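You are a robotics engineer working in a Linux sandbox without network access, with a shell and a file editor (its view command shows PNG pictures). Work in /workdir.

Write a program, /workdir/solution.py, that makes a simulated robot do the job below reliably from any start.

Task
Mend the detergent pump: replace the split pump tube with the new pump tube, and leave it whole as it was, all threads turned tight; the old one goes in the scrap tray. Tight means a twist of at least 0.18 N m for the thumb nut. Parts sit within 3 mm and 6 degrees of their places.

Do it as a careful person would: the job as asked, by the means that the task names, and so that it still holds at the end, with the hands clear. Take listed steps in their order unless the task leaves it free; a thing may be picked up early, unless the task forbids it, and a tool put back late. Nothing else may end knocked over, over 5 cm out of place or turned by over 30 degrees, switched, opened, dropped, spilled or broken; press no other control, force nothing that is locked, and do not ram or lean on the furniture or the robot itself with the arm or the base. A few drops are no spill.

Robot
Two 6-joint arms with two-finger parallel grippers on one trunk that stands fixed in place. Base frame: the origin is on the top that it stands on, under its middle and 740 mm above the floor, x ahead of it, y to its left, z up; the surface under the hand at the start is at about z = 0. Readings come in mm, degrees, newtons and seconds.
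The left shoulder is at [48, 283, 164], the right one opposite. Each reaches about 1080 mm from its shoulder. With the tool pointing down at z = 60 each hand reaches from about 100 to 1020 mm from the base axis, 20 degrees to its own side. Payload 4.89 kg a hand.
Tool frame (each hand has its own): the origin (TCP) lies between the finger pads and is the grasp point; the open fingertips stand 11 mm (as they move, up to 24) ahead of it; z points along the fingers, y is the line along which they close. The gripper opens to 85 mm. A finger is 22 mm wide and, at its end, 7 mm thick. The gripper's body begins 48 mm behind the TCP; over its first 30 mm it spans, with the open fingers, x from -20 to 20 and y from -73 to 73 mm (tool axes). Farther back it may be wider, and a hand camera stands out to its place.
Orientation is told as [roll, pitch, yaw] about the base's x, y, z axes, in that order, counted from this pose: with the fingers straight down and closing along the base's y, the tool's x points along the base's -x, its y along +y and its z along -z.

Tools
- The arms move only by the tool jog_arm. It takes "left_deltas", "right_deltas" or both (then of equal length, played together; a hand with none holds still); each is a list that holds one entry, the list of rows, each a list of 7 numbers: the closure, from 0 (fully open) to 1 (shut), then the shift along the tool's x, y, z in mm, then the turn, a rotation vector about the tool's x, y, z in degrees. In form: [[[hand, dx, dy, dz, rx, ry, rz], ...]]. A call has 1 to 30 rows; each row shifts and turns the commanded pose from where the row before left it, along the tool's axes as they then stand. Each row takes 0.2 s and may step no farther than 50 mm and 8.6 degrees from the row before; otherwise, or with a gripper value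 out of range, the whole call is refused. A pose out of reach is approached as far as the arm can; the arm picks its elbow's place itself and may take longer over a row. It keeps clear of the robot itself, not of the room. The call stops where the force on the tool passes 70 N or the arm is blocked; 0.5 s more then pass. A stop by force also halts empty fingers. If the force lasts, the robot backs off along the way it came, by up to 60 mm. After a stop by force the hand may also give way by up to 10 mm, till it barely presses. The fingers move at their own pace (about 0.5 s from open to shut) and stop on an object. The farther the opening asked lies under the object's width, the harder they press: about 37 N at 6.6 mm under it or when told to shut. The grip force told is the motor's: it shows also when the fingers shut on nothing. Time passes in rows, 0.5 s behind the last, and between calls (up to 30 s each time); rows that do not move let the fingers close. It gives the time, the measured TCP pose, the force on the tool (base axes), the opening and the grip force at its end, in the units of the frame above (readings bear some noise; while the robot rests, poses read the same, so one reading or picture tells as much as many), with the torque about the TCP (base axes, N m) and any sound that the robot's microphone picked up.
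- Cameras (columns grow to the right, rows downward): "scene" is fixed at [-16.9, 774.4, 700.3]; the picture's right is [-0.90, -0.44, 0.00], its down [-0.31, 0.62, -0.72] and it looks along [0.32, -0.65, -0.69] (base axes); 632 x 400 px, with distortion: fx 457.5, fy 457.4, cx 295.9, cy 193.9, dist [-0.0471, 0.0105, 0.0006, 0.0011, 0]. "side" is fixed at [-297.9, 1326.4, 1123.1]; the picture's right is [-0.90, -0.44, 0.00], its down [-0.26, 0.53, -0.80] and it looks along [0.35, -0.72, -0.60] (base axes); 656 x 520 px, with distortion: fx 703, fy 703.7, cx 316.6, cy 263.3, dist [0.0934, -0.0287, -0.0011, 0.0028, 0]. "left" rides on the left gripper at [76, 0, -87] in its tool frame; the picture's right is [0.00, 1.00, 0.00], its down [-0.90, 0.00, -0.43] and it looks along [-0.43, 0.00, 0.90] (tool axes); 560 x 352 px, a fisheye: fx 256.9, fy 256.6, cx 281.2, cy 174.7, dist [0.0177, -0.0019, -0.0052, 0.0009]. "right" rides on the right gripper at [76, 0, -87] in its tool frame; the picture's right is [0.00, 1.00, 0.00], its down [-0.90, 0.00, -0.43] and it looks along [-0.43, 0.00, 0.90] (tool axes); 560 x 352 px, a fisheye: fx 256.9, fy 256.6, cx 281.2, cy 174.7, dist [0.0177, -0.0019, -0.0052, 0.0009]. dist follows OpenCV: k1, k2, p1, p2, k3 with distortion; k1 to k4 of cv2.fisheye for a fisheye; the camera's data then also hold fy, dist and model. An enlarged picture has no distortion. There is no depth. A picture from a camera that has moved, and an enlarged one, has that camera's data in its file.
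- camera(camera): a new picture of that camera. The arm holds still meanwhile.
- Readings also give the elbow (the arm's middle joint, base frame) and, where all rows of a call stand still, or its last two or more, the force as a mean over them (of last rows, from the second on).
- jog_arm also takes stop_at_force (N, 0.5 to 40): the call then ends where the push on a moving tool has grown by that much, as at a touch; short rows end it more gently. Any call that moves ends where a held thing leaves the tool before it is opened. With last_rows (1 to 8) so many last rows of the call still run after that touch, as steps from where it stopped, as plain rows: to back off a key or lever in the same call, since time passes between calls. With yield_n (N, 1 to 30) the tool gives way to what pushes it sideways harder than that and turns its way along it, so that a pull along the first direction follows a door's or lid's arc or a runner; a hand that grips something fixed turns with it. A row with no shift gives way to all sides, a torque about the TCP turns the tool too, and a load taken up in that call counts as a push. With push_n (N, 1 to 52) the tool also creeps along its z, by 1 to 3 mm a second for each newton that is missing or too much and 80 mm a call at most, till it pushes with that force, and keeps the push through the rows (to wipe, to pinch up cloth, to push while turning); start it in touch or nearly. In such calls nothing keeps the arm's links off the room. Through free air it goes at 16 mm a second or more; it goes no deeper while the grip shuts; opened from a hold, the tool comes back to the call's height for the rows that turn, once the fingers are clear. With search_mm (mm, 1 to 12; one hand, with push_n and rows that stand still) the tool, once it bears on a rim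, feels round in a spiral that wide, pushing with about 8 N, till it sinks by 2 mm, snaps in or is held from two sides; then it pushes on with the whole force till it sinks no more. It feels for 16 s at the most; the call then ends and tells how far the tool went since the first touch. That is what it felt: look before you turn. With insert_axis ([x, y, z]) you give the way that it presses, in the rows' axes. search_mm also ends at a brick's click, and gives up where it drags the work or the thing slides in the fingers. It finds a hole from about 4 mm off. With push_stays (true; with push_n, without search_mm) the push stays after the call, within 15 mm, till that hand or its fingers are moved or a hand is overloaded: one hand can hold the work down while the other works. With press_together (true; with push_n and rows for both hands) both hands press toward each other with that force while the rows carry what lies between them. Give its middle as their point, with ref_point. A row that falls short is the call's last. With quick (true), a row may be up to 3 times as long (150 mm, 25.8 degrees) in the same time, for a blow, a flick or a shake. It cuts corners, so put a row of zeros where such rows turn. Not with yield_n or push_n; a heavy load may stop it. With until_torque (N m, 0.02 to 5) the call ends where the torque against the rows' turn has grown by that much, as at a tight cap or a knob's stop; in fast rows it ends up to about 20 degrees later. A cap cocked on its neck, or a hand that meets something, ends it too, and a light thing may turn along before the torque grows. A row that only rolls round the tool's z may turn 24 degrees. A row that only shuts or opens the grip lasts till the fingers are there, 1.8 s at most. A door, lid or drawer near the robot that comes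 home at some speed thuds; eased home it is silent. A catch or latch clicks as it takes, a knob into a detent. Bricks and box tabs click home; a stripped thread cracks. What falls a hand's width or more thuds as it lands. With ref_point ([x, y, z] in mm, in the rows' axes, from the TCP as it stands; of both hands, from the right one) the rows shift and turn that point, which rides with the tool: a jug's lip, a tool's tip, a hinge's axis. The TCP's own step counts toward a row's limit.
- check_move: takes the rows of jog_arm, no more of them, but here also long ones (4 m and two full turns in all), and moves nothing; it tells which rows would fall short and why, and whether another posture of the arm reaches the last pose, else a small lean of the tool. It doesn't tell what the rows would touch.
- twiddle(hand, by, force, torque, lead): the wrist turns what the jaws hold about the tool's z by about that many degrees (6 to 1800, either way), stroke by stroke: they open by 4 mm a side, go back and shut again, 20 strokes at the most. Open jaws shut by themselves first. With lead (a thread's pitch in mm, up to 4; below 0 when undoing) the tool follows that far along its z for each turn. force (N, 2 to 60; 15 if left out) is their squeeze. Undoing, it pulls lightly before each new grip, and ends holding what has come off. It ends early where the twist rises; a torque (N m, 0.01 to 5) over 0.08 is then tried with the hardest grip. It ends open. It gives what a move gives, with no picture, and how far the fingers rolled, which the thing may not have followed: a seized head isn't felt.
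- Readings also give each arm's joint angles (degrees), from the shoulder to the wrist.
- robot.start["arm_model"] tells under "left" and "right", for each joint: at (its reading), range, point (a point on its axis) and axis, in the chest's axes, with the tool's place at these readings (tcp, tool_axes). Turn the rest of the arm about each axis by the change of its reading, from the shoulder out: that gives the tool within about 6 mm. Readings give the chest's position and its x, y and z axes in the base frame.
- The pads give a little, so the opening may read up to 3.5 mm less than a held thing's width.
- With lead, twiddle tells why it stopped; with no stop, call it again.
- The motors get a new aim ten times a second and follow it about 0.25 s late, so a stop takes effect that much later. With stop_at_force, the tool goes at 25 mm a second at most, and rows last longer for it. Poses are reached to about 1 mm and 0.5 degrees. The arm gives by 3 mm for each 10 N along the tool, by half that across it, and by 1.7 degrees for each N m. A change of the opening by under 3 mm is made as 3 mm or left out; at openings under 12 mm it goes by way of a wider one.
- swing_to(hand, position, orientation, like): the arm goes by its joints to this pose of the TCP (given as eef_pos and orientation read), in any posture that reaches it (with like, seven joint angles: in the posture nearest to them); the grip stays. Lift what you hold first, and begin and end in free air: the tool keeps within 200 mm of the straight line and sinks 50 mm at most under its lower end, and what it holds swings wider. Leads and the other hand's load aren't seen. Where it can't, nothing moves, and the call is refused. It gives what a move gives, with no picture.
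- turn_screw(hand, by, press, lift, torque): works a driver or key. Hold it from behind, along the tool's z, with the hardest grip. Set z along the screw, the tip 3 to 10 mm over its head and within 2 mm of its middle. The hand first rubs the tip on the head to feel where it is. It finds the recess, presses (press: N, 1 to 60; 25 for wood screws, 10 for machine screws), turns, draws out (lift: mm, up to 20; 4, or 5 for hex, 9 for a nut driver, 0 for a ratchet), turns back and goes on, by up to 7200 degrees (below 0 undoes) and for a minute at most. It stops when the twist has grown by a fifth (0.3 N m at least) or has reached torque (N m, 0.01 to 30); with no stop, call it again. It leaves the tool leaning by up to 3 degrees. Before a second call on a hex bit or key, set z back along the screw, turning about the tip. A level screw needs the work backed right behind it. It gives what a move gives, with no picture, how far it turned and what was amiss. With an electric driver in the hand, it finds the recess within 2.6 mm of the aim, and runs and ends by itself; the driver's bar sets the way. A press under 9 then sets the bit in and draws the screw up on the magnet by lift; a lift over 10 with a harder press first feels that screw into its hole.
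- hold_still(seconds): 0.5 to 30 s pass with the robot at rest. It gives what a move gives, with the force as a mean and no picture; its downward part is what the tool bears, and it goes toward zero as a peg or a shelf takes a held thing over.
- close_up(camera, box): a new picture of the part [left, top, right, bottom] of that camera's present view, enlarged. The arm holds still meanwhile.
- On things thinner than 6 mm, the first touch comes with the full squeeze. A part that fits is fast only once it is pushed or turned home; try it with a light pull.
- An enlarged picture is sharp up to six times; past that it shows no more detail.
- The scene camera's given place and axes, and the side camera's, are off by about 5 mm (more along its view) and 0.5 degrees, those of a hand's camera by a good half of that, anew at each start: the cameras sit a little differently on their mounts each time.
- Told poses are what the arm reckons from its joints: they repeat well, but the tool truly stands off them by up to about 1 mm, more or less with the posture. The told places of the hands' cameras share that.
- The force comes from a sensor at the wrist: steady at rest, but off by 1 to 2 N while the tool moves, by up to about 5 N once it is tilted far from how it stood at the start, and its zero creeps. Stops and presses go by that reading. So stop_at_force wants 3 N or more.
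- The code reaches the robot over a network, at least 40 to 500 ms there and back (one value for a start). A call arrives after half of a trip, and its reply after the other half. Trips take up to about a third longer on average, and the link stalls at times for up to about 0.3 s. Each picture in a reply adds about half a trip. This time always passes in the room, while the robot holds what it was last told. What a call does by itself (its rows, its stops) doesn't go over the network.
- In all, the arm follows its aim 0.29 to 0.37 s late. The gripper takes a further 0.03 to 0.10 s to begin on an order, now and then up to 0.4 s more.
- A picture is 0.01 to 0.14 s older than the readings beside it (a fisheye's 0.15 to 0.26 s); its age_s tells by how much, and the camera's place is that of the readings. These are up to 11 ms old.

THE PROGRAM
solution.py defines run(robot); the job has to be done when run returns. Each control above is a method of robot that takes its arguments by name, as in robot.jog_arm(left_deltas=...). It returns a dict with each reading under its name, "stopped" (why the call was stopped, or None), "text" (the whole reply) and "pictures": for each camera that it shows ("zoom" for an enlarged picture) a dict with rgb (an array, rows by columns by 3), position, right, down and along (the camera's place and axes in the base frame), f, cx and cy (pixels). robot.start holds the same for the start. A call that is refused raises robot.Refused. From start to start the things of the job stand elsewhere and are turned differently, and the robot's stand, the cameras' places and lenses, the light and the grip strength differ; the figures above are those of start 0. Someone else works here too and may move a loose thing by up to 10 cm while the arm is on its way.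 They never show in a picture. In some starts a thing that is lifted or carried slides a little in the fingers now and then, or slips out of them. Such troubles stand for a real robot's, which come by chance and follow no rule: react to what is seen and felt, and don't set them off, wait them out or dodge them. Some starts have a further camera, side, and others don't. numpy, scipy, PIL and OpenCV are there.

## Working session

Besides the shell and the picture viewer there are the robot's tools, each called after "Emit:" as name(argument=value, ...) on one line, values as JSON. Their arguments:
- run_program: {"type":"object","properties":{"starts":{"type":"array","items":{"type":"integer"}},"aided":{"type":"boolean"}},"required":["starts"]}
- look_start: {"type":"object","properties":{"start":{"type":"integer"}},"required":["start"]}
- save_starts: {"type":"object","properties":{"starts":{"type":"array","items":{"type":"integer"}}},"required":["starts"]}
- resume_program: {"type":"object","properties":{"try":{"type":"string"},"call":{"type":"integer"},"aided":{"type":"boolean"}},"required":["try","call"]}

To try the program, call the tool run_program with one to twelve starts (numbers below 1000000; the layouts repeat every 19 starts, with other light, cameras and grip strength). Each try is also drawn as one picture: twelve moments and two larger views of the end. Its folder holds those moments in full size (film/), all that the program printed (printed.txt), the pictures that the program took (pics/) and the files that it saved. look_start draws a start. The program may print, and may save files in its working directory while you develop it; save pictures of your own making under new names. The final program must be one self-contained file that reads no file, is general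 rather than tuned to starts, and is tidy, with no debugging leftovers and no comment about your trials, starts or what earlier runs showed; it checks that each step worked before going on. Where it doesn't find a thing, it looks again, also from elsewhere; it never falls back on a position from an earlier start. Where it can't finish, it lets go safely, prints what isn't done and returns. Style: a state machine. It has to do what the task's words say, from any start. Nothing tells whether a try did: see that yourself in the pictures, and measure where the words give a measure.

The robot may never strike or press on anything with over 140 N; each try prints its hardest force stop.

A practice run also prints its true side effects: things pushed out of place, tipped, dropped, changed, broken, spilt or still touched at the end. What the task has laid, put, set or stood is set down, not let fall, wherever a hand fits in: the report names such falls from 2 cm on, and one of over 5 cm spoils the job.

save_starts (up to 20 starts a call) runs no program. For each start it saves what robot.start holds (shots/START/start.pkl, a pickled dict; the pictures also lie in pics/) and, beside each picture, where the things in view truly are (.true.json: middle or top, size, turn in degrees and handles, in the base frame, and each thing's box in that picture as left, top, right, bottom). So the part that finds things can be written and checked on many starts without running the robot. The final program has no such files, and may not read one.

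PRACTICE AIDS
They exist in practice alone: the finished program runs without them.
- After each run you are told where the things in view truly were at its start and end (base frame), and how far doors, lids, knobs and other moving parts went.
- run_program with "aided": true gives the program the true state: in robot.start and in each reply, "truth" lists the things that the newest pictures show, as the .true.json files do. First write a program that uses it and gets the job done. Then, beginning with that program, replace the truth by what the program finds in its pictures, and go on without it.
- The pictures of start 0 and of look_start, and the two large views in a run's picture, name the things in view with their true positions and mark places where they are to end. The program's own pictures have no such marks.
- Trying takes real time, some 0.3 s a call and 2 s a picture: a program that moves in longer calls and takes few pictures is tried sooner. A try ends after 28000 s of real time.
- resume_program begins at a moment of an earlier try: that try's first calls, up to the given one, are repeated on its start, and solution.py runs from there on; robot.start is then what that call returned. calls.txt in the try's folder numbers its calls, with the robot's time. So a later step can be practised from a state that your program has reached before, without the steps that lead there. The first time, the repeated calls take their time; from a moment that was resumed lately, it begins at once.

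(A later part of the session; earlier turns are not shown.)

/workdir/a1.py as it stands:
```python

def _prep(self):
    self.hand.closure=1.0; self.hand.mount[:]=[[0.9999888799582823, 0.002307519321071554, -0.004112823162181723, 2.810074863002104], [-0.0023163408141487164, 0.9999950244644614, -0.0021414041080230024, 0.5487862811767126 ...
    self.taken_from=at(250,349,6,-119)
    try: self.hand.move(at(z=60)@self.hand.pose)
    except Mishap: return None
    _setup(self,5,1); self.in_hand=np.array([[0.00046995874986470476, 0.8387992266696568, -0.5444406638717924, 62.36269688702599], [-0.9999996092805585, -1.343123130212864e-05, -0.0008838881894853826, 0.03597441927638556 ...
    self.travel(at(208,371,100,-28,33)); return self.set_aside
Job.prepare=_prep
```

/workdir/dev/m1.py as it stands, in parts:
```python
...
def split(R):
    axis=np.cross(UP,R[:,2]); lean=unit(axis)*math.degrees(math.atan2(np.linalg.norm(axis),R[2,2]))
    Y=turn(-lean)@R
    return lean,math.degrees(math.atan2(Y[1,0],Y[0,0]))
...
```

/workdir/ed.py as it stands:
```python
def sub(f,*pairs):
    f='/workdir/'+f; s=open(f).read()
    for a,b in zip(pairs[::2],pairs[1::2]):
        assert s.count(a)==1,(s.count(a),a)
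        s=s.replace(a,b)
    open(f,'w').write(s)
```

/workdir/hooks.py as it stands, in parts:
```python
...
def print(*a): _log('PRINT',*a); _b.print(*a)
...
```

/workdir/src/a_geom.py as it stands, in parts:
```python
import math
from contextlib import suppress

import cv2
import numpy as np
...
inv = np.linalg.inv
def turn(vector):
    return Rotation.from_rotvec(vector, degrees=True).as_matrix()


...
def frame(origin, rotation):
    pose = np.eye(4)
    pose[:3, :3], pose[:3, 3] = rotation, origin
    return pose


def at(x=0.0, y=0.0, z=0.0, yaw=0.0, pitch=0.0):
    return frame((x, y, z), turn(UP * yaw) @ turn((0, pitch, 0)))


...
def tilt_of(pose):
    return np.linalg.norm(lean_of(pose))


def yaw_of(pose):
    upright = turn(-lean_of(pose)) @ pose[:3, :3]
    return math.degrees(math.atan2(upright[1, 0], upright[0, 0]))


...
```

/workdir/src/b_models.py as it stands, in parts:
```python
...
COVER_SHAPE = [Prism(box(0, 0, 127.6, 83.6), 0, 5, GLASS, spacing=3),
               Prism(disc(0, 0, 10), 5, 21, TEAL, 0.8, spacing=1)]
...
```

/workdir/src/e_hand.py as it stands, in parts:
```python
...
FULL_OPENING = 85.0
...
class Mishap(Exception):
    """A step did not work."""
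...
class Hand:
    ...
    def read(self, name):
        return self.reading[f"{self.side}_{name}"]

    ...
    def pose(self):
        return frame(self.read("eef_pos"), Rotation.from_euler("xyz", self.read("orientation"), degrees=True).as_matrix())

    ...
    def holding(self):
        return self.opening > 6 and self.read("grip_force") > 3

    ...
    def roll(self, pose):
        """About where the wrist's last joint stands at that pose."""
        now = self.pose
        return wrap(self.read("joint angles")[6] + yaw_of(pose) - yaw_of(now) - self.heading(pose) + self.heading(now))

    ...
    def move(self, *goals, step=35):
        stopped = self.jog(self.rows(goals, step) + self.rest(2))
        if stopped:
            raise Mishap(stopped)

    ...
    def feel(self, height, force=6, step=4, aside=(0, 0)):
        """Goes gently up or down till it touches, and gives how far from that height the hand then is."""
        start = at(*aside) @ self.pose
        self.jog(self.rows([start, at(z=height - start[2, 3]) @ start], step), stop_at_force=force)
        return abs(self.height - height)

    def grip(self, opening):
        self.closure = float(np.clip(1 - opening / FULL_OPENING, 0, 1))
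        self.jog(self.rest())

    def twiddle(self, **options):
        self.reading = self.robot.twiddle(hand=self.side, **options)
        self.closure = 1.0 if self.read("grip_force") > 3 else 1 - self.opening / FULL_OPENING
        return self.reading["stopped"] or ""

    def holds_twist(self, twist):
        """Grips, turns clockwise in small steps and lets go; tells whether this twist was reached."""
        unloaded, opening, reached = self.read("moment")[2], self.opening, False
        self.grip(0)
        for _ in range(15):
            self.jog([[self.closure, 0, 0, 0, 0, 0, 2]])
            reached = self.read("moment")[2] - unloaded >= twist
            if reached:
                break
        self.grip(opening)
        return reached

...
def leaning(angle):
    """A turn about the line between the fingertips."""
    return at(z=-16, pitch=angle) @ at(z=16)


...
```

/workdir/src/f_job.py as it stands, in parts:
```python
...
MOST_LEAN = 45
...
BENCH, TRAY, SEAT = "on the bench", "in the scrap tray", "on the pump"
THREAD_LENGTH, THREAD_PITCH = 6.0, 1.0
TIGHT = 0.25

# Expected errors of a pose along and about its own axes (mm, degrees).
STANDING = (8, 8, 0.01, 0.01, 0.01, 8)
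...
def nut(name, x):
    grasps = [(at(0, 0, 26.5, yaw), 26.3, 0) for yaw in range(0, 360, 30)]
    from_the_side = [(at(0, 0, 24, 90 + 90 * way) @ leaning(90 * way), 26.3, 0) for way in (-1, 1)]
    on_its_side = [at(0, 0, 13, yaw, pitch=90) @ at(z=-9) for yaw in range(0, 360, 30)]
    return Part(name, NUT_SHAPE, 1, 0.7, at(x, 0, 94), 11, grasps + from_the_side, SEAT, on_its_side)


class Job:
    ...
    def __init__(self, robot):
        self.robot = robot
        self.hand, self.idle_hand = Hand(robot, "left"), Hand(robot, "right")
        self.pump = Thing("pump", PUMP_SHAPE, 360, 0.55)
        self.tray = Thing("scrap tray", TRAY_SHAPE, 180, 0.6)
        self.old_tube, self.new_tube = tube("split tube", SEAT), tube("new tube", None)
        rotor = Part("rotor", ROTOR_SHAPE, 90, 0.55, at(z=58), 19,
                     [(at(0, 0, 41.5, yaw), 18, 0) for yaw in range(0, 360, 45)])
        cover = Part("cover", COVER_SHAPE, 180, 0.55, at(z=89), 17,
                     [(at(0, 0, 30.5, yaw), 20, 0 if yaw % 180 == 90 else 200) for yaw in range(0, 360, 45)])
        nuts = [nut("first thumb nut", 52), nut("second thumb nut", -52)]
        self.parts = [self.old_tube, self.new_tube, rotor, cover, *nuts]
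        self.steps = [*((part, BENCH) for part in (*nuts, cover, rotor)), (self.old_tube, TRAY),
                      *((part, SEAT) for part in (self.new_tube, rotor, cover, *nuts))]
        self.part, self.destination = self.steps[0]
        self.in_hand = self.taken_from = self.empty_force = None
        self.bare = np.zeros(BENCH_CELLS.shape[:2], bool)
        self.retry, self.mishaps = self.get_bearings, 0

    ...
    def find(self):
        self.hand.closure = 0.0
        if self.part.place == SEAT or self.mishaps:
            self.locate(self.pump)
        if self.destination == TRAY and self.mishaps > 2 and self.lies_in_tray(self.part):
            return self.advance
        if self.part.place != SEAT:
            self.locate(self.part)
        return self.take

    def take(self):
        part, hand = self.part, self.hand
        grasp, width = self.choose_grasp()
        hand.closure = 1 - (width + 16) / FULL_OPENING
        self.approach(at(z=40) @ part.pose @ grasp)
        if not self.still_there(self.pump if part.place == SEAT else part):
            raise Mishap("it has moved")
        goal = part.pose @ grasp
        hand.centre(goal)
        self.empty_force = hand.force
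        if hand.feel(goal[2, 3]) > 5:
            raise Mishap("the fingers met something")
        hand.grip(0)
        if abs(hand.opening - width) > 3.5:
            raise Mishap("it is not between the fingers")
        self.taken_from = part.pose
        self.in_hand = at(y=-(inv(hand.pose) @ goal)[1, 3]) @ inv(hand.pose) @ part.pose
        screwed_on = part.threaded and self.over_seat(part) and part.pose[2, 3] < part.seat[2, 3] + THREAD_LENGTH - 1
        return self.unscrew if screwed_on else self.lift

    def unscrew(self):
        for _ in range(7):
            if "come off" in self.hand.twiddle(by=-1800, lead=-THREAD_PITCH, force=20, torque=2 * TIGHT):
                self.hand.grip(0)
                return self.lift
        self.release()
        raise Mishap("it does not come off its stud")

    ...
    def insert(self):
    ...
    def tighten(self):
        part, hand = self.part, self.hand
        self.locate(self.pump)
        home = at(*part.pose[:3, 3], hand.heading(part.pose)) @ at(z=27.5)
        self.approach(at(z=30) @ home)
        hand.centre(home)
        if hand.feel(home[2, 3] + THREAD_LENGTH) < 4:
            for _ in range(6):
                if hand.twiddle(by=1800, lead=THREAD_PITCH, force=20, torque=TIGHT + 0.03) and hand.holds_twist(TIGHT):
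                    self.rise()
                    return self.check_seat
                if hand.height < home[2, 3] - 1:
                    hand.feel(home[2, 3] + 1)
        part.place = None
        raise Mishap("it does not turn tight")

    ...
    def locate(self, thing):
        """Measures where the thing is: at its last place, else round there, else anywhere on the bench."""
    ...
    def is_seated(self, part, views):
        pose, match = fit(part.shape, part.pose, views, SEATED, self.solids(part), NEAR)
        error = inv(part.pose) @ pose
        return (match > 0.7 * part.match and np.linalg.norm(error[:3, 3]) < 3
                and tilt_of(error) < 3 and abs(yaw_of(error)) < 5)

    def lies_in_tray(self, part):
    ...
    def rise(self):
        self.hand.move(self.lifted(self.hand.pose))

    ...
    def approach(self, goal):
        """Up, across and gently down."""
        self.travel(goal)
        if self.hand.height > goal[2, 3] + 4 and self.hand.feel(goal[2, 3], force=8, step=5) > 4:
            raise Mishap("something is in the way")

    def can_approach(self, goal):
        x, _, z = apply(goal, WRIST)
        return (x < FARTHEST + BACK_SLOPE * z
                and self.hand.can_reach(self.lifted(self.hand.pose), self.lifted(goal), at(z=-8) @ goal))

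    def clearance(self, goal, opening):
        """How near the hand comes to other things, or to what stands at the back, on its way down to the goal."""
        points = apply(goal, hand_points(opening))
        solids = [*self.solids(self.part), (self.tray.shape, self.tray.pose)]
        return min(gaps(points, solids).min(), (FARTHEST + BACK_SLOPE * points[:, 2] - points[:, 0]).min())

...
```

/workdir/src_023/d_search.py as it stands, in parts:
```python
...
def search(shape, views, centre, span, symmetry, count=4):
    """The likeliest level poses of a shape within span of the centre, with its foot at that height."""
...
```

View /workdir/runs/034_start97/film.png

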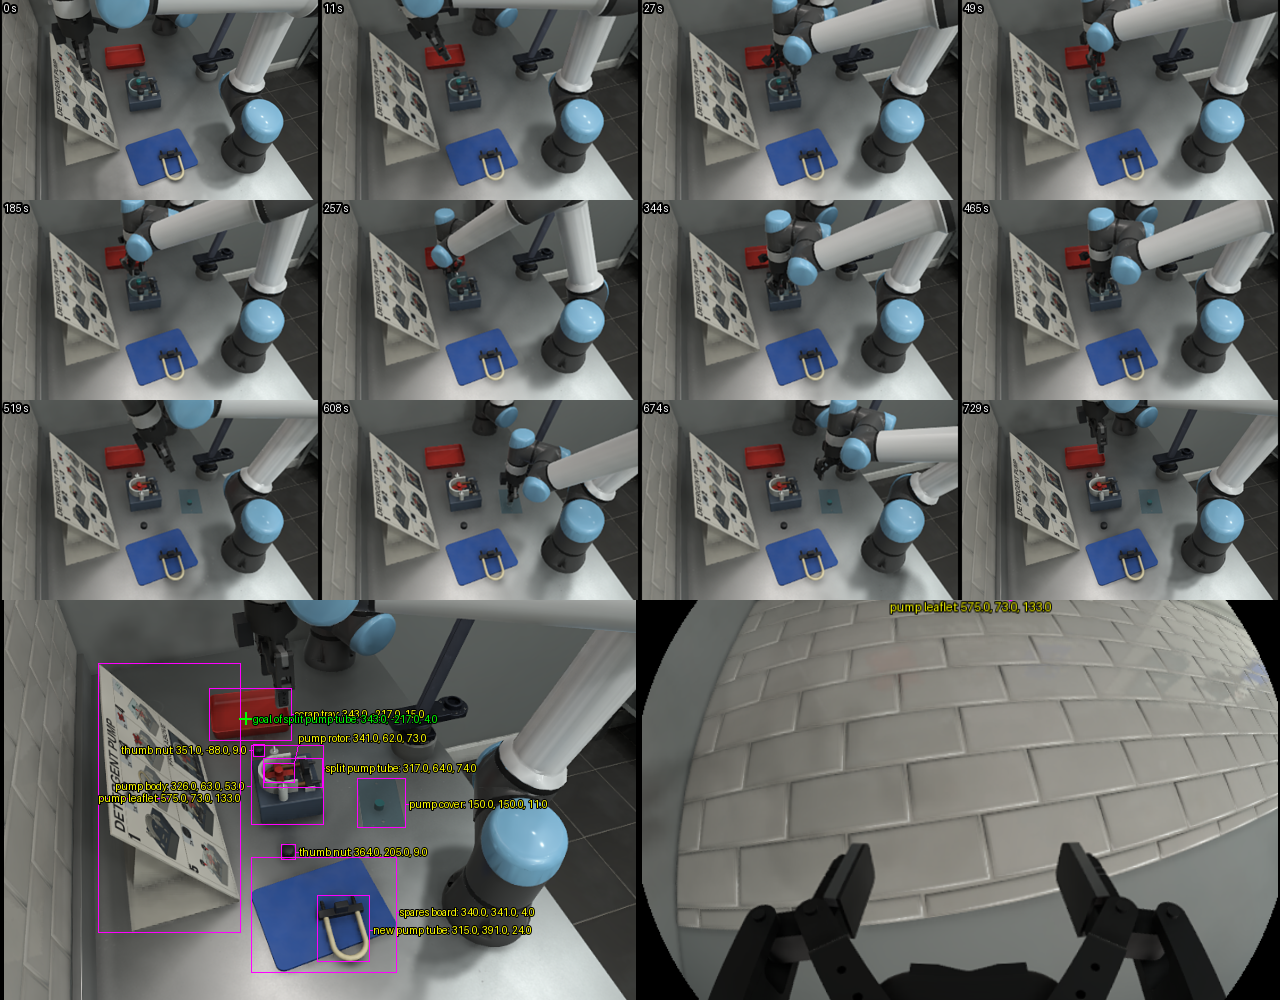

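```bash
cd /workdir && cat > sl2.py <<'EOF'
import re,glob
n=0
for f in sorted(glob.glob('runs/*/log.txt')):
    L=open(f).read().split('\n'); st=''
    if len(L)>250: n+=1
    for i,l in enumerate(L):
        if l.startswith('STATE'): st=' '.join(l.split()[1:-2])
        if 'held thing left' in l and 'STOP' in l:
            inj=any('INJ' in x for x in L[max(0,i-3):i+1])
            pos=re.search(r't \S+ (\[.*?\]) (\[.*?\])',l); key=st.split()[-1]
            t=[re.search(r'tilt (\S+)',x).group(1) for x in L[i:i+150] if x.startswith(' FIT') and key in x[:20] and 'tilt' in x][:1]
            print(f.split('/')[1],'INJ' if inj else '',st,pos.group(1),re.search(r'row \d+',l).group(0),'tilt',t)
print(n)
EOF
python3 sl2.py | grep -v INJ; grep -l "passed its limit" runs/*/log.txt | while read f; do echo $f $(grep -B12 -m1 "passed its limit" $f | grep STATE | tail -1) $(grep -m1 -o "limit at [0-9]* N" $f); done
```

```text
016_start47  carry cover [96.2, 29.1, 162.2] row 4 tilt ['0']
016_start56  insert new tube [256.9, 13.2, 122.2] row 16 tilt ['1']
017_start22  set_aside rotor [379.5, 204.3, 160.1] row 6 tilt ['0']
018_start24  set_aside first thumb nut [355.6, 137.8, 150.7] row 8 tilt ['0']
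019_start62  set_aside second thumb nut [294.2, 131.4, 180.1] row 19 tilt ['0']
019_start62  carry cover [155.5, 120.1, 179.6] row 6 tilt ['0']
019_start65  discard split tube [337.3, -266.4, 181.1] row 13 tilt ['163']
022_start71  carry cover [277.6, 180.7, 130.6] row 5 tilt ['0']
023_start89  set_aside new tube [251.9, 196.6, 132.2] row 15 tilt ['1']
023_start90  lift cover [259.2, -16.6, 141.9] row 7 tilt ['0']
026_start7  set_aside new tube [285.5, 584.3, 71.7] row 8 tilt ['163']
runs/012_start26/log.txt STATE take second thumb nut real 1399 limit at 83 N
runs/034_start100/log.txt STATE take rotor real 907 limit at 70 NTraceback (most recent call last):
  File "/workdir/sl2.py", line 10, in <module>
    pos=re.search(r't \S+ (\[.*?\]) (\[.*?\])',l); key=st.split()[-1]
                                                       ~~~~~~~~~~^^^^
IndexError: list index out of range
```

```bash
cd /workdir && cat > lg.sh <<'EOF'
sed -e 's/  */ /g' -e "s/'head pan, tilt': \[[^]]*\],\? \?//" -e "s/'stops so far': '[^']*',\? \?//" -e 's/{}//' -e 's/jog_arm //' -e "s/'stop_at_force': /saf/" -e 's/stopped in row \([0-9]*\) (left hand)/r\1/' -e 's/, /,/g' -e 's/; the commanded pose.*//' -e 's/: the force on the tool changed by as much as was asked//' -e 's/ J6 [-0-9.]*//'
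EOF
n=$(grep -n "does not go home" runs/034_start95/log.txt | head -1 | cut -d: -f1); sed -n "$((n-52)),$((n+40))p" runs/034_start95/log.txt | sh lg.sh | grep -v close_up | awk '/HELD/{if(h++%5)next}1' | cut -c1-150 | sed -n '1,24p;44,75p'; grep -h "rotor SEATED" runs/0{16,17,18,19,22,23,26,34}_*/log.txt | sed 's/.*moved \[ *//; s/\].*//' | awk '{printf "%s ",$4}' | tr ' ' '\n' | sort -g | awk '{a[NR]=$1}END{print NR,a[1],a[2],a[3],a[4],a[5],"..",a[NR-3],a[NR-2],a[NR-1],a[NR]}'; grep -h "rotor SEATED" runs/034_start103/log.txt | sh lg.sh
```

```text
 FIT thumb nut HELD [370] q 1.00 [224.2 122.8 81.4 -45.3 7.1 6.5] moved [ 0. -0.4 1. 0.2 0.2 -0.4] ERR [-0.8 0.8 1.4 -0.3] tilt 0
STATE insert second thumb nut real 1731
 #371 t 1075.9 [303.8,68.1,157.0] [0.1,0.1,-36.9] F [0.1,-0.8,-0.2] M [0.11,0.05,0.01] w 25.5 38.9 
 FIT pump body STANDING [373] q 0.78 [344.9 33.3 -0. -39.5 -0. -0. ] moved [ 1.7 -0.5 -0. 0.1 -0. -0. ] ERR [ 0.4 -1.4 -0.5 -0.5] tilt 0
 FIT thumb nut HELD [375] q 0.98 [303. 68.4 132.1 -36.4 6.2 7.6] moved [ 0.1 0.1 0.8 -0.1 0. -0.4] ERR [-1. 0.4 1.1 -0.4] tilt 0
 #376 t 1078.1 [304.6,67.4,158.7] [-0.4,0.2,-37.4] F [-0.4,-0.6,-0.5] M [0.1,-0.03,0.02] w 25.5 38.9 
 #377 {saf8} t 1079.7 [304.6,67.4,143.9] [-0.4,0.2,-37.4] F [0.1,-0.5,0.2] M [0.07,0.06,0.01] w 25.5 38.6 
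 #378 t 1081.1 [304.6,67.4,144.0] [-0.4,0.2,-37.4] F [0.6,-0.8,0.1] M [0.11,0.12,0.02] w 25.5 38.2 
 #379 t 1082.4 [304.0,67.2,144.0] [-0.4,0.2,-37.4] F [0.0,0.1,0.1] M [0.0,0.04,0.03] w 25.5 38.5 
 #380 {saf5} t 1084.9 [304.0,67.0,130.1] [-0.4,0.2,-37.4] F [-0.2,-0.1,0.6] M [0.12,0.04,0.03] w 25.5 38.5 STOP r9
 #381 {saf9} t 1086.5 [303.9,67.1,130.0] [-0.4,0.2,-37.4] F [-0.2,0.0,1.1] M [0.13,0.04,0.01] w 25.5 38.9 STOP r5
 #382 {saf9} t 1088.1 [303.9,67.3,129.8] [-0.3,0.3,-37.4] F [-0.1,0.0,1.2] M [0.18,0.06,0.02] w 25.5 39.2 STOP r5
 #383 {saf9} t 1089.8 [303.8,67.5,129.7] [-0.4,0.2,-37.4] F [-0.2,-0.1,1.1] M [0.18,0.06,0.02] w 25.5 38.7 STOP r5
 #384 {saf12} t 1091.6 [303.7,67.3,143.6] [-0.4,0.2,-37.4] F [0.3,-0.6,-0.4] M [0.1,0.07,-0.01] w 25.5 38.1 
 #385 t 1092.9 [305.0,67.1,143.3] [-0.4,0.2,-37.4] F [0.1,-0.8,-0.4] M [0.12,0.04,0.0] w 25.5 38.5 
 #386 t 1094.3 [305.0,67.1,143.3] [-0.4,0.2,-37.4] F [0.1,-0.5,-0.5] M [0.08,0.03,0.0] w 25.5 38.9 
 #387 t 1095.7 [306.5,67.1,143.3] [-0.4,0.2,-37.4] F [1.0,-0.1,-0.1] M [0.02,0.17,0.01] w 25.5 38.8 
 #388 t 1097.0 [305.6,66.4,143.3] [-0.4,0.2,-37.4] F [1.4,-0.3,0.2] M [0.06,0.23,0.01] w 25.5 39.0 
 #389 t 1098.4 [304.9,67.4,143.3] [-0.4,0.2,-37.4] F [1.4,-0.5,0.0] M [0.07,0.22,0.01] w 25.5 39.0 
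 #390 t 1099.8 [306.1,67.1,143.0] [-0.4,0.2,-37.4] F [-0.1,-0.4,0.2] M [0.05,0.02,0.02] w 25.5 38.5 
 #391 {saf5} t 1102.1 [305.8,67.0,131.2] [-0.4,0.2,-37.4] F [0.1,-0.8,1.0] M [0.1,0.03,0.03] w 25.5 38.7 STOP r9
 #392 {saf9} t 1103.7 [305.8,66.9,131.2] [-0.4,0.2,-37.4] F [0.2,-0.8,1.2] M [0.1,0.01,0.03] w 25.5 38.6 STOP r5
 #393 {saf9} t 1105.3 [305.9,66.8,131.2] [-0.4,0.2,-37.4] F [0.3,-0.9,1.1] M [0.11,0.04,0.03] w 25.5 38.7 STOP r5
 #394 {saf9} t 1106.9 [305.9,66.8,131.2] [-0.4,0.2,-37.4] F [0.3,-1.0,1.1] M [0.12,0.03,0.03] w 25.5 38.7 STOP r5
 #414 {saf12} t 1141.1 [304.0,66.5,144.2] [-0.4,0.2,-37.4] F [0.5,-1.0,-0.8] M [0.15,0.09,0.01] w 25.5 38.9 
PRINT Trouble in insert (second thumb nut): it does not go home
STATE recover second thumb nut real 1874
 #415 {saf12} t 1143.8 [304.5,67.4,179.0] [-0.4,0.2,-37.4] F [-0.2,-1.0,-0.1] M [0.15,0.02,0.01] w 25.5 38.6 
 #416 t 1145.2 [304.5,67.5,178.9] [-0.4,0.2,-37.4] F [-0.2,-0.7,0.1] M [0.1,0.01,0.02] w 25.5 38.4 
STATE carry second thumb nut real 1881
 #417 t 1146.6 [304.5,67.5,178.9] [-0.4,0.2,-37.4] F [-0.3,-0.8,0.1] M [0.12,0.01,0.01] w 25.5 39.1 
 FIT thumb nut HELD [419] q 0.90 [303.3 67.4 154. -36.7 5.9 7.6] moved [ 0. -0.3 0.8 0.2 0.2 -0.6] ERR [-1.7 0.4 1. 0.3] tilt 0
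STATE insert second thumb nut real 1886
 #420 t 1148.7 [304.8,66.6,157.5] [-0.5,-0.3,-36.9] F [1.0,-0.7,-0.4] M [0.09,0.16,0.02] w 25.5 39.1 
 FIT pump body STANDING [422] q 0.87 [344.4 33.6 -0. -39.5 -0. -0. ] moved [-0.6 -0.1 -0. -0. -0. -0. ] ERR [-0.1 -1. -0.5 -0.5] tilt 0
 FIT thumb nut HELD [424] q 0.96 [304. 66.6 132.6 -36.3 5.5 7.3] moved [ 0.1 0.3 0.7 -0.2 -0.1 -0.5] ERR [-1. 0.6 1.6 -0.3] tilt 1
 #425 t 1150.9 [304.1,67.9,157.3] [-0.7,0.1,-37.3] F [0.4,0.2,-0.5] M [0.0,0.08,0.03] w 25.5 38.9 
 #426 {saf8} t 1152.5 [304.4,67.8,145.0] [-0.7,0.1,-37.3] F [0.4,-1.6,-0.1] M [0.23,0.09,0.01] w 25.5 39.0 
 #427 t 1153.8 [304.4,67.8,145.1] [-0.7,0.1,-37.3] F [0.2,-1.6,-0.6] M [0.22,0.06,0.01] w 25.5 38.3 
 #428 t 1155.2 [303.6,67.3,145.2] [-0.7,0.1,-37.3] F [-0.3,-0.8,-0.4] M [0.13,-0.01,0.03] w 25.5 38.3 
 #429 {saf5} t 1157.9 [303.8,67.4,129.6] [-0.7,0.1,-37.3] F [0.7,-0.8,0.4] M [0.21,0.13,0.02] w 25.5 38.9 STOP r10
 #430 {saf9} t 1159.7 [303.0,68.0,125.9] [-0.6,0.2,-37.3] F [-0.2,-1.1,0.6] M [0.25,-0.06,0.05] w 25.5 38.8 STOP r6
 #431 t 1160.8 [303.0,68.1,125.8] [-0.6,0.2,-37.3] F [0.0,-1.2,0.1] M [0.18,0.02,0.03] w 39.5 0.0 
 #432 t 1162.2 [303.5,67.7,155.2] [-0.6,0.2,-37.3] F [0.1,-0.3,-0.5] M [0.06,0.04,0.0] w 39.5 0.1 
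STATE tighten second thumb nut real 1920
 #433 t 1164.2 [356.2,4.2,198.4] [0.1,0.0,-39.1] F [-0.2,0.0,0.1] M [-0.01,0.01,0.01] w 39.5 0.2 
 FIT pump body STANDING [435] q 0.88 [343.8 34.6 -0. -39.4 0. -0. ] moved [-1.1 0.4 -0. 0.1 0. -0. ] ERR [ 0.3 -0. -0.5 -0.4] tilt 0
 #436 t 1166.4 [303.4,67.4,154.3] [-0.2,-0.2,-37.4] F [0.5,-0.8,-0.5] M [0.11,0.08,0.02] w 39.5 0.0 
 #437 {saf6} t 1168.8 [303.3,68.0,128.5] [-0.2,-0.1,-37.4] F [-0.4,-0.1,0.3] M [0.01,-0.01,0.02] w 39.5 0.2 
 #438 twiddle {'hand': 'left','by': 1800,'lead': 1.0,'force': 20,'torque': 0.28} t 1234.5 [302.8,68.0,125.2] [0.4,0.2,172.7] F [-0.9,-0.7,-0.9] M [0.1
 #439 twiddle {'hand': 'left','by': 1800,'lead': 1.0,'force': 20,'torque': 0.28} t 1296.7 [302.0,68.1,123.0] [-0.7,-0.3,173.0] F [0.1,-0.9,-0.4] M [0.
 #440 twiddle {'hand': 'left','by': 1800,'lead': 1.0,'force': 20,'torque': 0.28} t 1330.8 [301.6,68.4,122.3] [0.3,0.6,-57.0] F [-0.7,0.3,-0.1] M [-0.0
 #441 t 1332.0 [301.6,68.5,122.4] [0.3,0.6,-57.0] F [-1.2,-0.1,-0.1] M [-0.08,-0.08,-0.12] w 25.5 38.3 
 #442 t 1333.0 [301.6,68.5,122.4] [0.3,0.6,-58.3] F [0.4,-0.8,-0.7] M [0.04,0.09,0.45] w 25.5 39.1 
81 -5. -4.5 -1.7 -0.8 -0.7 .. 0.4 0.5 0.6 2.6
 FIT pump rotor SEATED [248,251,254] q 0.89 [ 368.5 34.9 57.6 -116.8 -0.1 -0. ] moved [ 0.2 0. -0.4 -4.5 0. -0. ] ERR [-0.5 -0.1 -0.9 0.2] tilt 0
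```

```bash
cd /workdir && awk '/STATE insert rotor/{p=1} /STATE advance rotor/{if(p)exit} p' runs/034_start103/log.txt | sh lg.sh | grep -v close_up | awk '/HELD/{if(h++%5)next}1' | cut -c1-150 | head -14; grep -H "rotor SEATED" runs/0{16,17,18,19,22,23,26,34}_*/log.txt | sh lg.sh | grep -E "moved \[ ?[-0-9.]+ [-0-9.]+ [-0-9.]+ (-5\.|-1\.7|2\.6) " | cut -c1-200
```

```text
STATE insert rotor real 1340
 #229 t 801.2 [368.8,35.8,171.9] [-0.4,0.0,-21.8] F [-0.4,-0.1,-0.4] M [0.03,-0.07,-0.01] w 18.0 38.9 
 FIT pump body STANDING [231] q 0.90 [ 368.7 34.7 0. -112.4 -0. 0. ] moved [ 0.4 0.3 0. 0. -0. -0. ] ERR [-0.2 0.3 -0.5 -0.4] tilt 0
 FIT pump rotor HELD [233] q 0.70 [ 369.2 35.3 130.7 -112.5 -0.5 -0.3] moved [-0.1 0.1 -0.5 0.2 0.5 -0.2] ERR [ 0.2 0.3 -0.8 -0.5] tilt 0
 #234 t 805.5 [368.3,34.6,173.1] [0.2,0.8,-21.5] F [-0.1,0.5,0.1] M [-0.04,-0.03,0.0] w 18.0 38.8 
 #235 {saf8} t 808.6 [368.9,34.3,132.8] [0.2,0.4,-21.5] F [0.1,0.8,-0.1] M [-0.1,0.0,0.02] w 18.0 39.0 
 #236 t 810.3 [368.9,34.3,132.6] [0.2,0.4,-21.5] F [0.1,0.5,0.1] M [-0.05,0.01,0.02] w 18.0 38.7 
 #237 t 812.0 [368.9,34.3,132.6] [0.2,0.4,-21.5] F [-0.1,0.4,0.1] M [-0.04,-0.02,0.02] w 18.0 39.1 
 #238 t 813.8 [368.4,35.8,132.5] [0.2,0.4,-21.5] F [0.0,0.2,0.0] M [0.0,-0.02,0.02] w 18.0 38.6 
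 #239 t 815.5 [368.8,34.3,132.4] [0.2,0.4,-21.5] F [0.1,0.2,0.0] M [-0.01,0.01,0.01] w 18.0 39.0 
 #240 t 817.2 [368.9,34.3,132.4] [0.2,0.4,-21.5] F [0.1,0.3,-0.3] M [-0.02,0.02,0.01] w 18.0 39.1 
 #241 t 818.9 [368.1,34.9,132.4] [0.2,0.4,-21.5] F [0.1,0.3,0.0] M [-0.02,0.01,0.01] w 18.0 38.6 
 #242 {saf5} t 823.3 [368.1,34.7,98.9] [0.1,0.1,-21.5] F [0.5,0.4,1.2] M [-0.09,-0.01,0.01] w 18.0 38.9 STOP r17
 #243 {saf9} t 825.3 [368.3,34.6,98.9] [0.2,0.5,-21.5] F [1.2,-0.6,1.4] M [-0.03,-0.02,0.01] w 18.0 39.1 STOP r4
runs/017_start19/log.txt: FIT pump rotor SEATED [302,305,308] q 0.87 [341.1 34.9 58.4 -36.1 0.2 0.3] moved [-0.1 -0.2 0.4 2.6 -0. 0.3] ERR [-0.9 -0.1 -0.1 -0.1] tilt 0
runs/017_start30/log.txt: FIT pump rotor SEATED [330,333,336] q 0.84 [ 372.3 -3.4 58.1 -117.1 -0. -0. ] moved [ 0.3 -0.3 0.1 -5. 0. 0. ] ERR [ 0.3 -0.4 -0.4 -0.1] tilt 0
runs/026_start5/log.txt: FIT pump rotor SEATED [315,318,321] q 0.92 [332. -6.4 58.1 -96.8 0.1 0.1] moved [-0.3 -0.1 0.1 -1.7 -0.2 0.1] ERR [-1. 0.6 -0.4 0.2] tilt 0
```

```bash
cd /workdir && cp -r src src_034 && cat > /tmp/p3.py <<'EOF'
import sys; sys.path.insert(0,'/workdir')
from ed import sub
sub('src/e_hand.py',
'''    def twiddle(self, **options):
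''',
'''    def clasp(self, width):
        """Closes softly on a thing of that width, then firmly."""
        self.grip(width)
        self.grip(0)

    def twiddle(self, **options):
''',
'''        self.grip(0)
        for _ in range(15):
''',
'''        self.clasp(width)
        for _ in range(15):
''',
'def holds_twist(self, twist):','def holds_twist(self, width, twist):')
sub('src/f_job.py',
'''        hand.grip(0)
        if abs(hand.opening - width) > 3.5:
''',
'''        hand.clasp(width)
        if abs(hand.opening - width) > 3.5:
''',
'''                if hand.twiddle(by=1800, lead=THREAD_PITCH, force=20, torque=TIGHT + 0.03) and hand.holds_twist(TIGHT):
''',
'''                stopped = hand.twiddle(by=1800, lead=THREAD_PITCH, force=20, torque=TIGHT + 0.03)
                if stopped and hand.holds_twist(NUT_WIDTH, TIGHT):
''',
'''THREAD_LENGTH, THREAD_PITCH = 6.0, 1.0
''','''NUT_WIDTH, THREAD_LENGTH, THREAD_PITCH = 26.3, 6.0, 1.0
''',
'(at(0, 0, 26.5, yaw), 26.3, 0)','(at(0, 0, 26.5, yaw), NUT_WIDTH, 0)',
'leaning(90 * way), 26.3, 0)','leaning(90 * way), NUT_WIDTH, 0)',
'''        return (match > 0.7 * part.match and np.linalg.norm(error[:3, 3]) < 3
                and tilt_of(error) < 3 and abs(yaw_of(error)) < 5)
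''',
'''        return (match > 0.7 * part.match and np.linalg.norm(error[:3, 3]) < 2.5
                and max(tilt_of(error), abs(yaw_of(error))) < 3)
''',
'''0 if yaw % 180 == 90 else 200) for yaw in range(0, 360, 45)])
''','''0 if yaw % 180 == 90 else 200) for yaw in range(0, 360, 45)],
                     tumbles=[ON_ITS_KNOB])
''',
'''TIGHT = 0.25
''','''TIGHT = 0.25
ON_ITS_KNOB = at(z=21, pitch=180)
''',
'''            self.locate(self.part)
        return self.take
''','''            self.locate(self.part)
        return self.scoop if self.part.shape is COVER_SHAPE and tilt_of(self.part.pose) > 160 else self.take
''',
'''    def unscrew(self):
''','''    def scoop(self):
        """Takes the overturned cover by a long edge; it swings in line with the fingers as they rise."""
        part, hand = self.part, self.hand
        for side, yaw in product((0, 180), repeat=2):
            edge, pinch = part.pose @ ON_ITS_KNOB @ at(yaw=side) @ at(0, 41.8, 18.5), at(z=11, yaw=yaw)
            outside, inside = (edge @ frame((0, y, 8.5), turn((-MOST_LEAN, 0, 0))) @ pinch for y in (3, -12))
            if abs(hand.roll(outside)) < 130 and self.clearance(outside, 30) > 5 and self.can_approach(outside):
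                hand.closure = 1 - 30 / FULL_OPENING
                self.approach(outside)
                hand.move(inside, step=4)
                hand.clasp(20)
                self.in_hand, part.place = inv(edge @ frame(0, turn((-90, 0, 0))) @ pinch) @ part.pose, None
                self.taken_from = part.pose
                hand.feel(hand.height + 50, force=35)
                return self.carry
        raise Mishap("no edge is in reach")

    def unscrew(self):
''')
sub('src/a_geom.py','from contextlib import suppress\n','from contextlib import suppress\nfrom itertools import product\n')
EOF
python3 /tmp/p3.py && cp a1.py a1_tube.py && echo "_ARGS=2,1" > a1.py && python3 build.py resg.py a1.py; grep -h " SEATED" runs/0{16,17,18,19,22,23,26,34}_*/log.txt | sed 's/.*moved \[ *//; s/\].*//' | awk '{print sqrt($1*$1+$2*$2+$3*$3)}' | sort -g | tail -6 | tr '\n' ' '
```

```text
UNUSED LOCAL search {'score'}
longest line 122
1177 lines
1.51658 1.53948 1.66433 1.69706 1.7 1.73781 
```

Emit:
resume_program(try="034_start97", call=96, aided=true)

```text
start 97: the program ran to its end; ended at 660 s after 128 calls; force stops 0; side effects: none; picture: runs/035_start97/film.png
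truly, at the start (base frame, mm): pump body middle [328.0, 63.0, 53.0], turned -96.0 degrees; new pump tube middle [315.0, 391.0, 24.0], turned -5.0 degrees; pump rotor middle [343.0, 61.0, 73.0], turned -96.0 degrees; pump cover middle [343.0, 61.0, 100.0], turned -96.0 degrees; thumb nut middle [348.0, 113.0, 103.0], turned -96.0 degrees; thumb nut middle [338.0, 9.0, 103.0], turned -96.0 degrees; split pump tube middle [320.0, 63.0, 74.0], turned -96.0 degrees; scrap top [343.0, -217.0, 4.0], turned -97.0 degrees; pump leaflet middle [575.0, 73.0, 133.0], turned -89.0 degrees; scrap tray middle [343.0, -217.0, 15.0], turned -97.0 degrees; spares board middle [340.0, 341.0, 4.0], turned -86.0 degrees
truly, at the end (base frame, mm): pump body middle [326.0, 63.0, 53.0], turned -95.0 degrees; new pump tube middle [315.0, 391.0, 24.0], turned -5.0 degrees; pump rotor middle [341.0, 62.0, 73.0], turned -96.0 degrees; pump cover middle [150.0, 150.0, 11.0], turned -105.0 degrees; thumb nut middle [364.0, 205.0, 9.0], turned -127.0 degrees; thumb nut middle [351.0, -88.0, 9.0], turned -5.0 degrees; split pump tube middle [317.0, 64.0, 74.0], turned -96.0 degrees; scrap top [343.0, -217.0, 4.0], turned -97.0 degrees; pump leaflet middle [575.0, 73.0, 133.0], turned -89.0 degrees; spares board middle [340.0, 341.0, 4.0], turned -86.0 degrees; scrap tray middle [343.0, -217.0, 15.0], turned -97.0 degrees
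Trouble in scoop (cover): no edge is in reach
Trouble in scoop (cover): no edge is in reach
Trouble in scoop (cover): no edge is in reach
Trouble in scoop (cover): no edge is in reach
Trouble in scoop (cover): no edge is in reach
Trouble in scoop (cover): no edge is in reach
Trouble in scoop (cover): no edge is in reach
Trouble in scoop (cover): no edge is in reach
Not done: putting the cover on the bench.
```

```bash
cd /workdir && awk '/STATE find cover/{p=1} /STATE recover/{if(p)exit} p' runs/035_start97/log.txt | sh lg.sh | grep -v close_up | cut -c1-220; grep -h "cover ANYHOW" runs/035_start97/log.txt | sh lg.sh | cut -c1-100 | sed -n 3,8p
```

```text
STATE find cover real 38
 #27 t 549.5 [155.6,127.6,154.9] [-0.1,-0.4,-78.3] F [1.0,-0.4,-0.6] M [0.05,0.12,-0.01] w 85.2 0.1 
 #30 t 553.1 [172.2,147.0,155.4] [0.3,-0.1,-8.8] F [1.0,-0.5,0.3] M [0.04,0.14,-0.01] w 85.2 0.0 
 FIT pump cover ANYHOW [29,32] q 0.75 [ 148.7 150. 16.8 -105.5 -0.4 -0.4] moved [ 0.4 -1.3 16.8 -0.5 0.5 -0.3] ERR [-1.3 -0. 16.8 -0.5] tilt 180
 FIT pump cover ANYHOW [29,32] q 0.89 [148.7 149.9 22. -1.3 144.4 107.2] moved [-0.5 -1.3 -1. 0.5 -0.2 -0.1] ERR [ -1.3 -0.1 22. 103.7] tilt 180
STATE scoop cover real 49
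 #33 left hand would fall short: row 7 (row 7: the arm would meet the robot's body; short by 98.0 mm and 0.0 degrees; another posture of the arm reaches th
PRINT Trouble in scoop (cover): no edge is in reach
 FIT pump cover ANYHOW [42,45] q 0.89 [ 148.6 149.9 22. -179.7 109.2 -142.9] moved [-0. -0.1 -0. 0. 
 FIT pump cover ANYHOW [42,45] q 0.21 [ 148.3 153.3 32.5 -162.3 165.3 37.5] moved [ 0.5 3.4 10.5 -9.
 FIT pump cover ANYHOW [55,58] q 0.89 [148.6 149.6 21.8 -35.4 169.4 60.1] moved [-0.3 0.2 0.2 0. -0.
 FIT pump cover ANYHOW [55,58] q 0.15 [148.4 153.3 37.4 -11. 169.7 -5.4] moved [ -0.1 -3.4 5.7 -7. -
 FIT pump cover ANYHOW [68,71] q 0.89 [ 148.5 149.8 22.3 71.9 -52. -172.1] moved [ 0.1 -0.1 -0.5 -0.
 FIT pump cover ANYHOW [68,71] q 0.19 [ 148. 153.2 32.9 -100.1 159.7 55.7] moved [ 2.6 2.5 9.9 6.1 6
```

```bash
cd /workdir && cat > /tmp/p4.py <<'EOF'
import sys; sys.path.insert(0,'/workdir')
from ed import sub
sub('src/f_job.py',
'''by a long edge;''','by an edge;',
'''        for side, yaw in product((0, 180), repeat=2):
            edge, pinch = part.pose @ ON_ITS_KNOB @ at(yaw=side) @ at(0, 41.8, 18.5), at(z=11, yaw=yaw)
''',
'''        for side, yaw in product((0, 180, 90, 270), (0, 180)):
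            edge = part.pose @ ON_ITS_KNOB @ at(yaw=side) @ at(0, 63.8 if side % 180 else 41.8, 18.5)
            pinch = at(z=11, yaw=yaw)
''','ON_ITS_KNOB = at(z=21,','ON_ITS_KNOB = at(z=21.5,')
EOF
python3 /tmp/p4.py && python3 build.py resg.py a1.py
```

```text
UNUSED LOCAL search {'score'}
longest line 122
1178 lines
```

Emit:
resume_program(try="034_start97", call=96, aided=true)

```text
start 97: the program ran to its end; ended at 762 s after 166 calls; force stops 0; side effects: none; picture: runs/036_start97/film.png
truly, at the start (base frame, mm): pump body middle [328.0, 63.0, 53.0], turned -96.0 degrees; new pump tube middle [315.0, 391.0, 24.0], turned -5.0 degrees; pump rotor middle [343.0, 61.0, 73.0], turned -96.0 degrees; pump cover middle [343.0, 61.0, 100.0], turned -96.0 degrees; thumb nut middle [348.0, 113.0, 103.0], turned -96.0 degrees; thumb nut middle [338.0, 9.0, 103.0], turned -96.0 degrees; split pump tube middle [320.0, 63.0, 74.0], turned -96.0 degrees; scrap top [343.0, -217.0, 4.0], turned -97.0 degrees; pump leaflet middle [575.0, 73.0, 133.0], turned -89.0 degrees; scrap tray middle [343.0, -217.0, 15.0], turned -97.0 degrees; spares board middle [340.0, 341.0, 4.0], turned -86.0 degrees
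truly, at the end (base frame, mm): pump body middle [326.0, 63.0, 53.0], turned -95.0 degrees; new pump tube middle [315.0, 391.0, 24.0], turned -5.0 degrees; pump rotor middle [341.0, 62.0, 73.0], turned -96.0 degrees; pump cover middle [157.0, -40.0, 11.0], turned -150.0 degrees; thumb nut middle [364.0, 205.0, 9.0], turned -127.0 degrees; thumb nut middle [351.0, -88.0, 9.0], turned -5.0 degrees; split pump tube middle [318.0, 64.0, 74.0], turned -96.0 degrees; scrap top [343.0, -217.0, 4.0], turned -97.0 degrees; pump leaflet middle [575.0, 73.0, 133.0], turned -89.0 degrees; spares board middle [340.0, 341.0, 4.0], turned -86.0 degrees; scrap tray middle [343.0, -217.0, 15.0], turned -97.0 degrees
Trouble in carry (cover): it slipped out of the fingers
Trouble in carry (cover): it slipped out of the fingers
Trouble in carry (cover): it slipped out of the fingers
```

```bash
cd /workdir && awk '/STATE scoop cover/{p=1} p' runs/036_start97/log.txt | sh lg.sh | grep -v "close_up\|camera\|pump body\|w 8\.\|w 85" | awk '/HELD/{if(h++%5)next} /ANYHOW \[[0-9]*,[0-9]*,/{next} 1' | cut -c1-135 | head -62
```

```text
STATE scoop cover real 60
 #33 left hand would fall short: row 7 (row 7: the arm would meet the robot's body; short by 98.0 mm and 0.0 degrees; another posture o
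 #34 left hand would fall short: row 3,4 (row 3: the arm would meet the robot's body; short by 44.0 mm and 16.0 degrees; no clear postu
 #35 left hand would fall short: row 8,9,10 (row 8: the arm would meet the robot's body; short by 18.0 mm and 23.0 degrees; no clear po
 #37 t 561.0 [132.0,81.6,154.9] [-41.3,8.3,173.5] F [1.7,-0.7,-0.8] M [0.07,0.12,0.22] w 30.0 0.0 
 #38 t 562.5 [128.4,77.3,154.7] [-44.7,0.0,164.6] F [1.6,-1.0,0.0] M [0.06,0.1,0.24] w 30.0 0.1 
 #39 {saf8} t 568.3 [128.6,77.3,36.2] [-44.7,0.0,164.7] F [1.5,-0.9,0.1] M [0.01,0.12,0.22] w 30.0 0.1 
 #40 t 570.2 [133.1,92.0,35.7] [-44.7,0.5,164.2] F [0.7,-0.9,-0.5] M [0.06,-0.01,0.15] w 30.0 0.0 
 #41 t 571.4 [133.1,92.0,35.7] [-44.7,0.5,164.2] F [0.6,-1.0,-0.6] M [0.08,-0.02,0.16] w 20.1 0.0 
 #42 t 572.5 [133.1,91.8,38.1] [-46.0,0.5,164.2] F [1.6,-1.4,9.1] M [0.82,-0.14,0.2] w 15.6 43.2 
 #43 {saf35} t 576.1 [133.0,93.5,87.0] [-46.0,0.4,164.2] F [2.0,-0.4,3.8] M [0.69,-0.06,0.24] w 6.0 41.9 
STATE carry cover real 87
 #44 t 577.8 [133.3,94.4,169.3] [-44.9,0.4,164.2] F [2.0,-0.8,-1.3] M [0.04,0.14,0.26] w 4.8 41.0 
PRINT Trouble in carry (cover): it slipped out of the fingers
STATE recover cover real 90
 #45 t 579.0 [133.5,95.1,169.3] [-44.8,0.4,164.2] F [1.9,-1.0,-0.3] M [0.06,0.13,0.26] w 12.9 0.1 
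 #46 {saf12} t 581.7 [133.1,94.5,204.3] [-44.8,0.4,164.2] F [1.2,-1.2,-1.2] M [0.16,0.02,0.18] w 12.9 0.1 
 #47 t 583.0 [133.1,94.5,204.3] [-44.8,0.4,164.2] F [1.1,-1.4,-1.0] M [0.15,0.02,0.17] w 12.9 0.1 
STATE find cover real 96
 FIT pump cover ANYHOW [54,57] q 0.00 [149.1 149.8 21.9 24.2 116.9 136.3] moved [ 0.1 0.6 -0.1 -0.1 -0.2 0. ] ERR [-31.9 82.8 21.9 154.
 FIT pump cover ANYHOW [54,57] q 0.01 [ 148. 149.7 43. -85.2 -149.4 -98.9] moved [ 0.4 -0.4 0.2 1. -0.4 0.7] ERR [-33. 82.7 43. 44.8] t
 FIT pump cover ANYHOW [66,69] q 0.74 [179.6 66.7 17.1 50.2 -0.4 0.1] moved [ 0.7 0.7 9.8 -0.1 -0.1 -9.7] ERR [ -1.4 -0.3 17.1 -179.8] 
 FIT pump cover ANYHOW [66,69] q 0.93 [179.6 66.7 22.2 77.7 161.6 -78.8] moved [-2.4 0.6 6.9 0.1 0.1 0.2] ERR [ -1.4 -0.3 22.2 -152.3] 
STATE scoop cover real 137
 #70 left hand would fall short: row 5,6 (row 5: the arm would meet the robot's body; short by 9.0 mm and 6.0 degrees; another posture 
 #71 left hand would fall short: row 7,8 (row 7: the arm would meet the robot's body; short by 8.0 mm and 8.0 degrees; another posture 
 #72 left hand would fall short: row 5 (row 5: the arm would meet the robot's body; short by 62.0 mm and 0.0 degrees; no clear posture 
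 #74 t 619.2 [227.8,124.0,155.7] [-45.0,0.0,-39.7] F [-0.5,0.6,0.1] M [-0.04,-0.12,0.05] w 30.3 0.1 
 #75 {saf8} t 625.2 [227.5,123.7,34.8] [-45.0,0.1,-39.7] F [0.1,1.5,0.8] M [-0.09,-0.1,0.07] w 30.3 0.0 
 #76 t 627.1 [218.1,112.9,35.6] [-45.4,-0.1,-39.7] F [0.6,2.0,0.8] M [-0.1,-0.04,0.05] w 30.3 0.3 
 #77 t 628.3 [218.1,112.9,35.6] [-45.4,-0.1,-39.7] F [0.1,2.1,0.9] M [-0.09,-0.09,0.09] w 20.4 0.1 
 #78 t 629.4 [218.0,112.3,37.9] [-46.6,-0.1,-39.9] F [-1.2,1.8,9.0] M [-0.58,0.43,-0.06] w 15.3 43.0 
 #79 {saf35} t 633.0 [216.4,111.3,86.5] [-46.3,-0.2,-39.7] F [-0.5,0.9,3.6] M [-0.52,0.33,0.05] w 6.3 42.2 
STATE carry cover real 154
 #80 t 635.1 [215.1,109.9,225.7] [-45.3,-0.1,-39.7] F [0.5,1.6,-0.9] M [-0.13,-0.01,0.02] w 4.8 40.9 
PRINT Trouble in carry (cover): it slipped out of the fingers
STATE recover cover real 158
 #81 t 636.3 [215.1,109.9,225.7] [-45.3,-0.1,-39.7] F [0.6,1.7,-0.1] M [-0.16,0.01,0.02] w 12.9 0.0 {'heard': 'thud'}
 #82 {saf12} t 639.0 [214.7,109.3,260.8] [-45.3,-0.1,-39.7] F [-0.3,1.7,-0.2] M [-0.17,-0.06,0.09] w 12.9 0.0 
 #83 t 640.3 [214.8,109.3,260.8] [-45.3,-0.1,-39.7] F [-0.4,1.6,0.0] M [-0.15,-0.08,0.1] w 12.9 0.0 
STATE find cover real 162
 FIT pump cover ANYHOW [89,92] q 0.00 [182.6 66.2 23.1 -25.7 -35.2 173.7] moved [-1.5 -2.6 -0.9 1.6 1.7 -2.4] ERR [ -61.4 -129.8 23.1 1
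 FIT pump cover ANYHOW [89,92] q 0.00 [ 179.6 66.7 43.7 -102.3 -0. 0. ] moved [-0. -0. 0. -0. -0. 0.] ERR [ -64.4 -129.3 43.7 61.7] til
 FIT pump cover ANYHOW [101,104] q 0.75 [243. 195.4 16.6 15.7 0.2 -0.6] moved [ 1. 0.8 6.4 0.2 -5.9 1.7] ERR [ -1. -0.6 16.6 179.7] til
 FIT pump cover ANYHOW [101,104] q 0.92 [ 243.1 195.4 21.9 92.2 -145.3 105.9] moved [-0.9 0.1 9.7 -0.1 -0.1 -0.2] ERR [ -0.9 -0.6 21.9 
STATE scoop cover real 195
 #105 left hand would fall short: row 3,4 (row 3: the arm would meet the robot's body; short by 33.0 mm and 16.0 degrees; no clear post
 #106 left hand would fall short: row 7,8,9,10 (row 7: the arm would meet the robot's body; short by 4.0 mm and 9.0 degrees; no clear p
 #108 t 672.6 [170.9,175.5,154.6] [45.6,0.0,-74.4] F [-0.5,-0.3,-0.9] M [-0.02,-0.14,0.02] w 30.3 0.0 
 #109 {saf8} t 678.4 [170.6,175.6,33.9] [45.6,0.0,-74.3] F [-0.6,-0.6,-0.3] M [-0.02,-0.11,0.06] w 30.3 0.0 
 #110 t 680.3 [184.8,178.9,34.7] [45.1,0.3,-74.4] F [-1.5,-0.1,-1.7] M [-0.04,-0.34,-0.01] w 30.3 0.1 
 #111 t 681.5 [184.8,178.9,34.6] [45.1,0.3,-74.4] F [-1.6,0.1,-1.7] M [-0.05,-0.33,-0.03] w 20.4 0.2 
 #112 t 682.9 [185.5,178.5,38.2] [46.2,0.2,-74.1] F [-0.3,0.7,7.2] M [0.17,-0.77,0.05] w 14.4 43.1 
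 #113 {saf35} t 686.5 [186.4,179.4,86.8] [46.1,0.3,-74.2] F [-0.5,0.6,3.0] M [0.14,-0.81,0.14] w 6.0 41.6 
STATE carry cover real 215
 #114 t 688.4 [188.5,180.7,221.1] [44.9,0.3,-74.2] F [-0.2,-0.3,-2.4] M [-0.01,-0.17,0.02] w 4.8 41.4 
PRINT Trouble in carry (cover): it slipped out of the fingers
STATE recover cover real 218
 #115 t 689.5 [188.5,180.7,221.0] [44.9,0.3,-74.2] F [-0.5,-0.8,-1.7] M [0.04,-0.23,0.06] w 12.9 0.0 {'heard': 'thud'}
 #116 {saf12} t 692.3 [188.7,179.9,255.6] [44.9,0.3,-74.2] F [-0.7,-0.3,-1.7] M [-0.01,-0.25,-0.02] w 12.9 0.1 
 #117 t 693.6 [188.7,179.8,255.5] [44.9,0.3,-74.2] F [-0.8,-0.4,-1.5] M [-0.01,-0.24,-0.01] w 12.9 0.0 
STATE find cover real 222
```

```bash
cd /workdir && sed -i 's/return self.opening > 6 and/return self.opening > 3 and/' src/e_hand.py && python3 build.py resg.py a1.py
```

```text
UNUSED LOCAL search {'score'}
longest line 122
1178 lines
```

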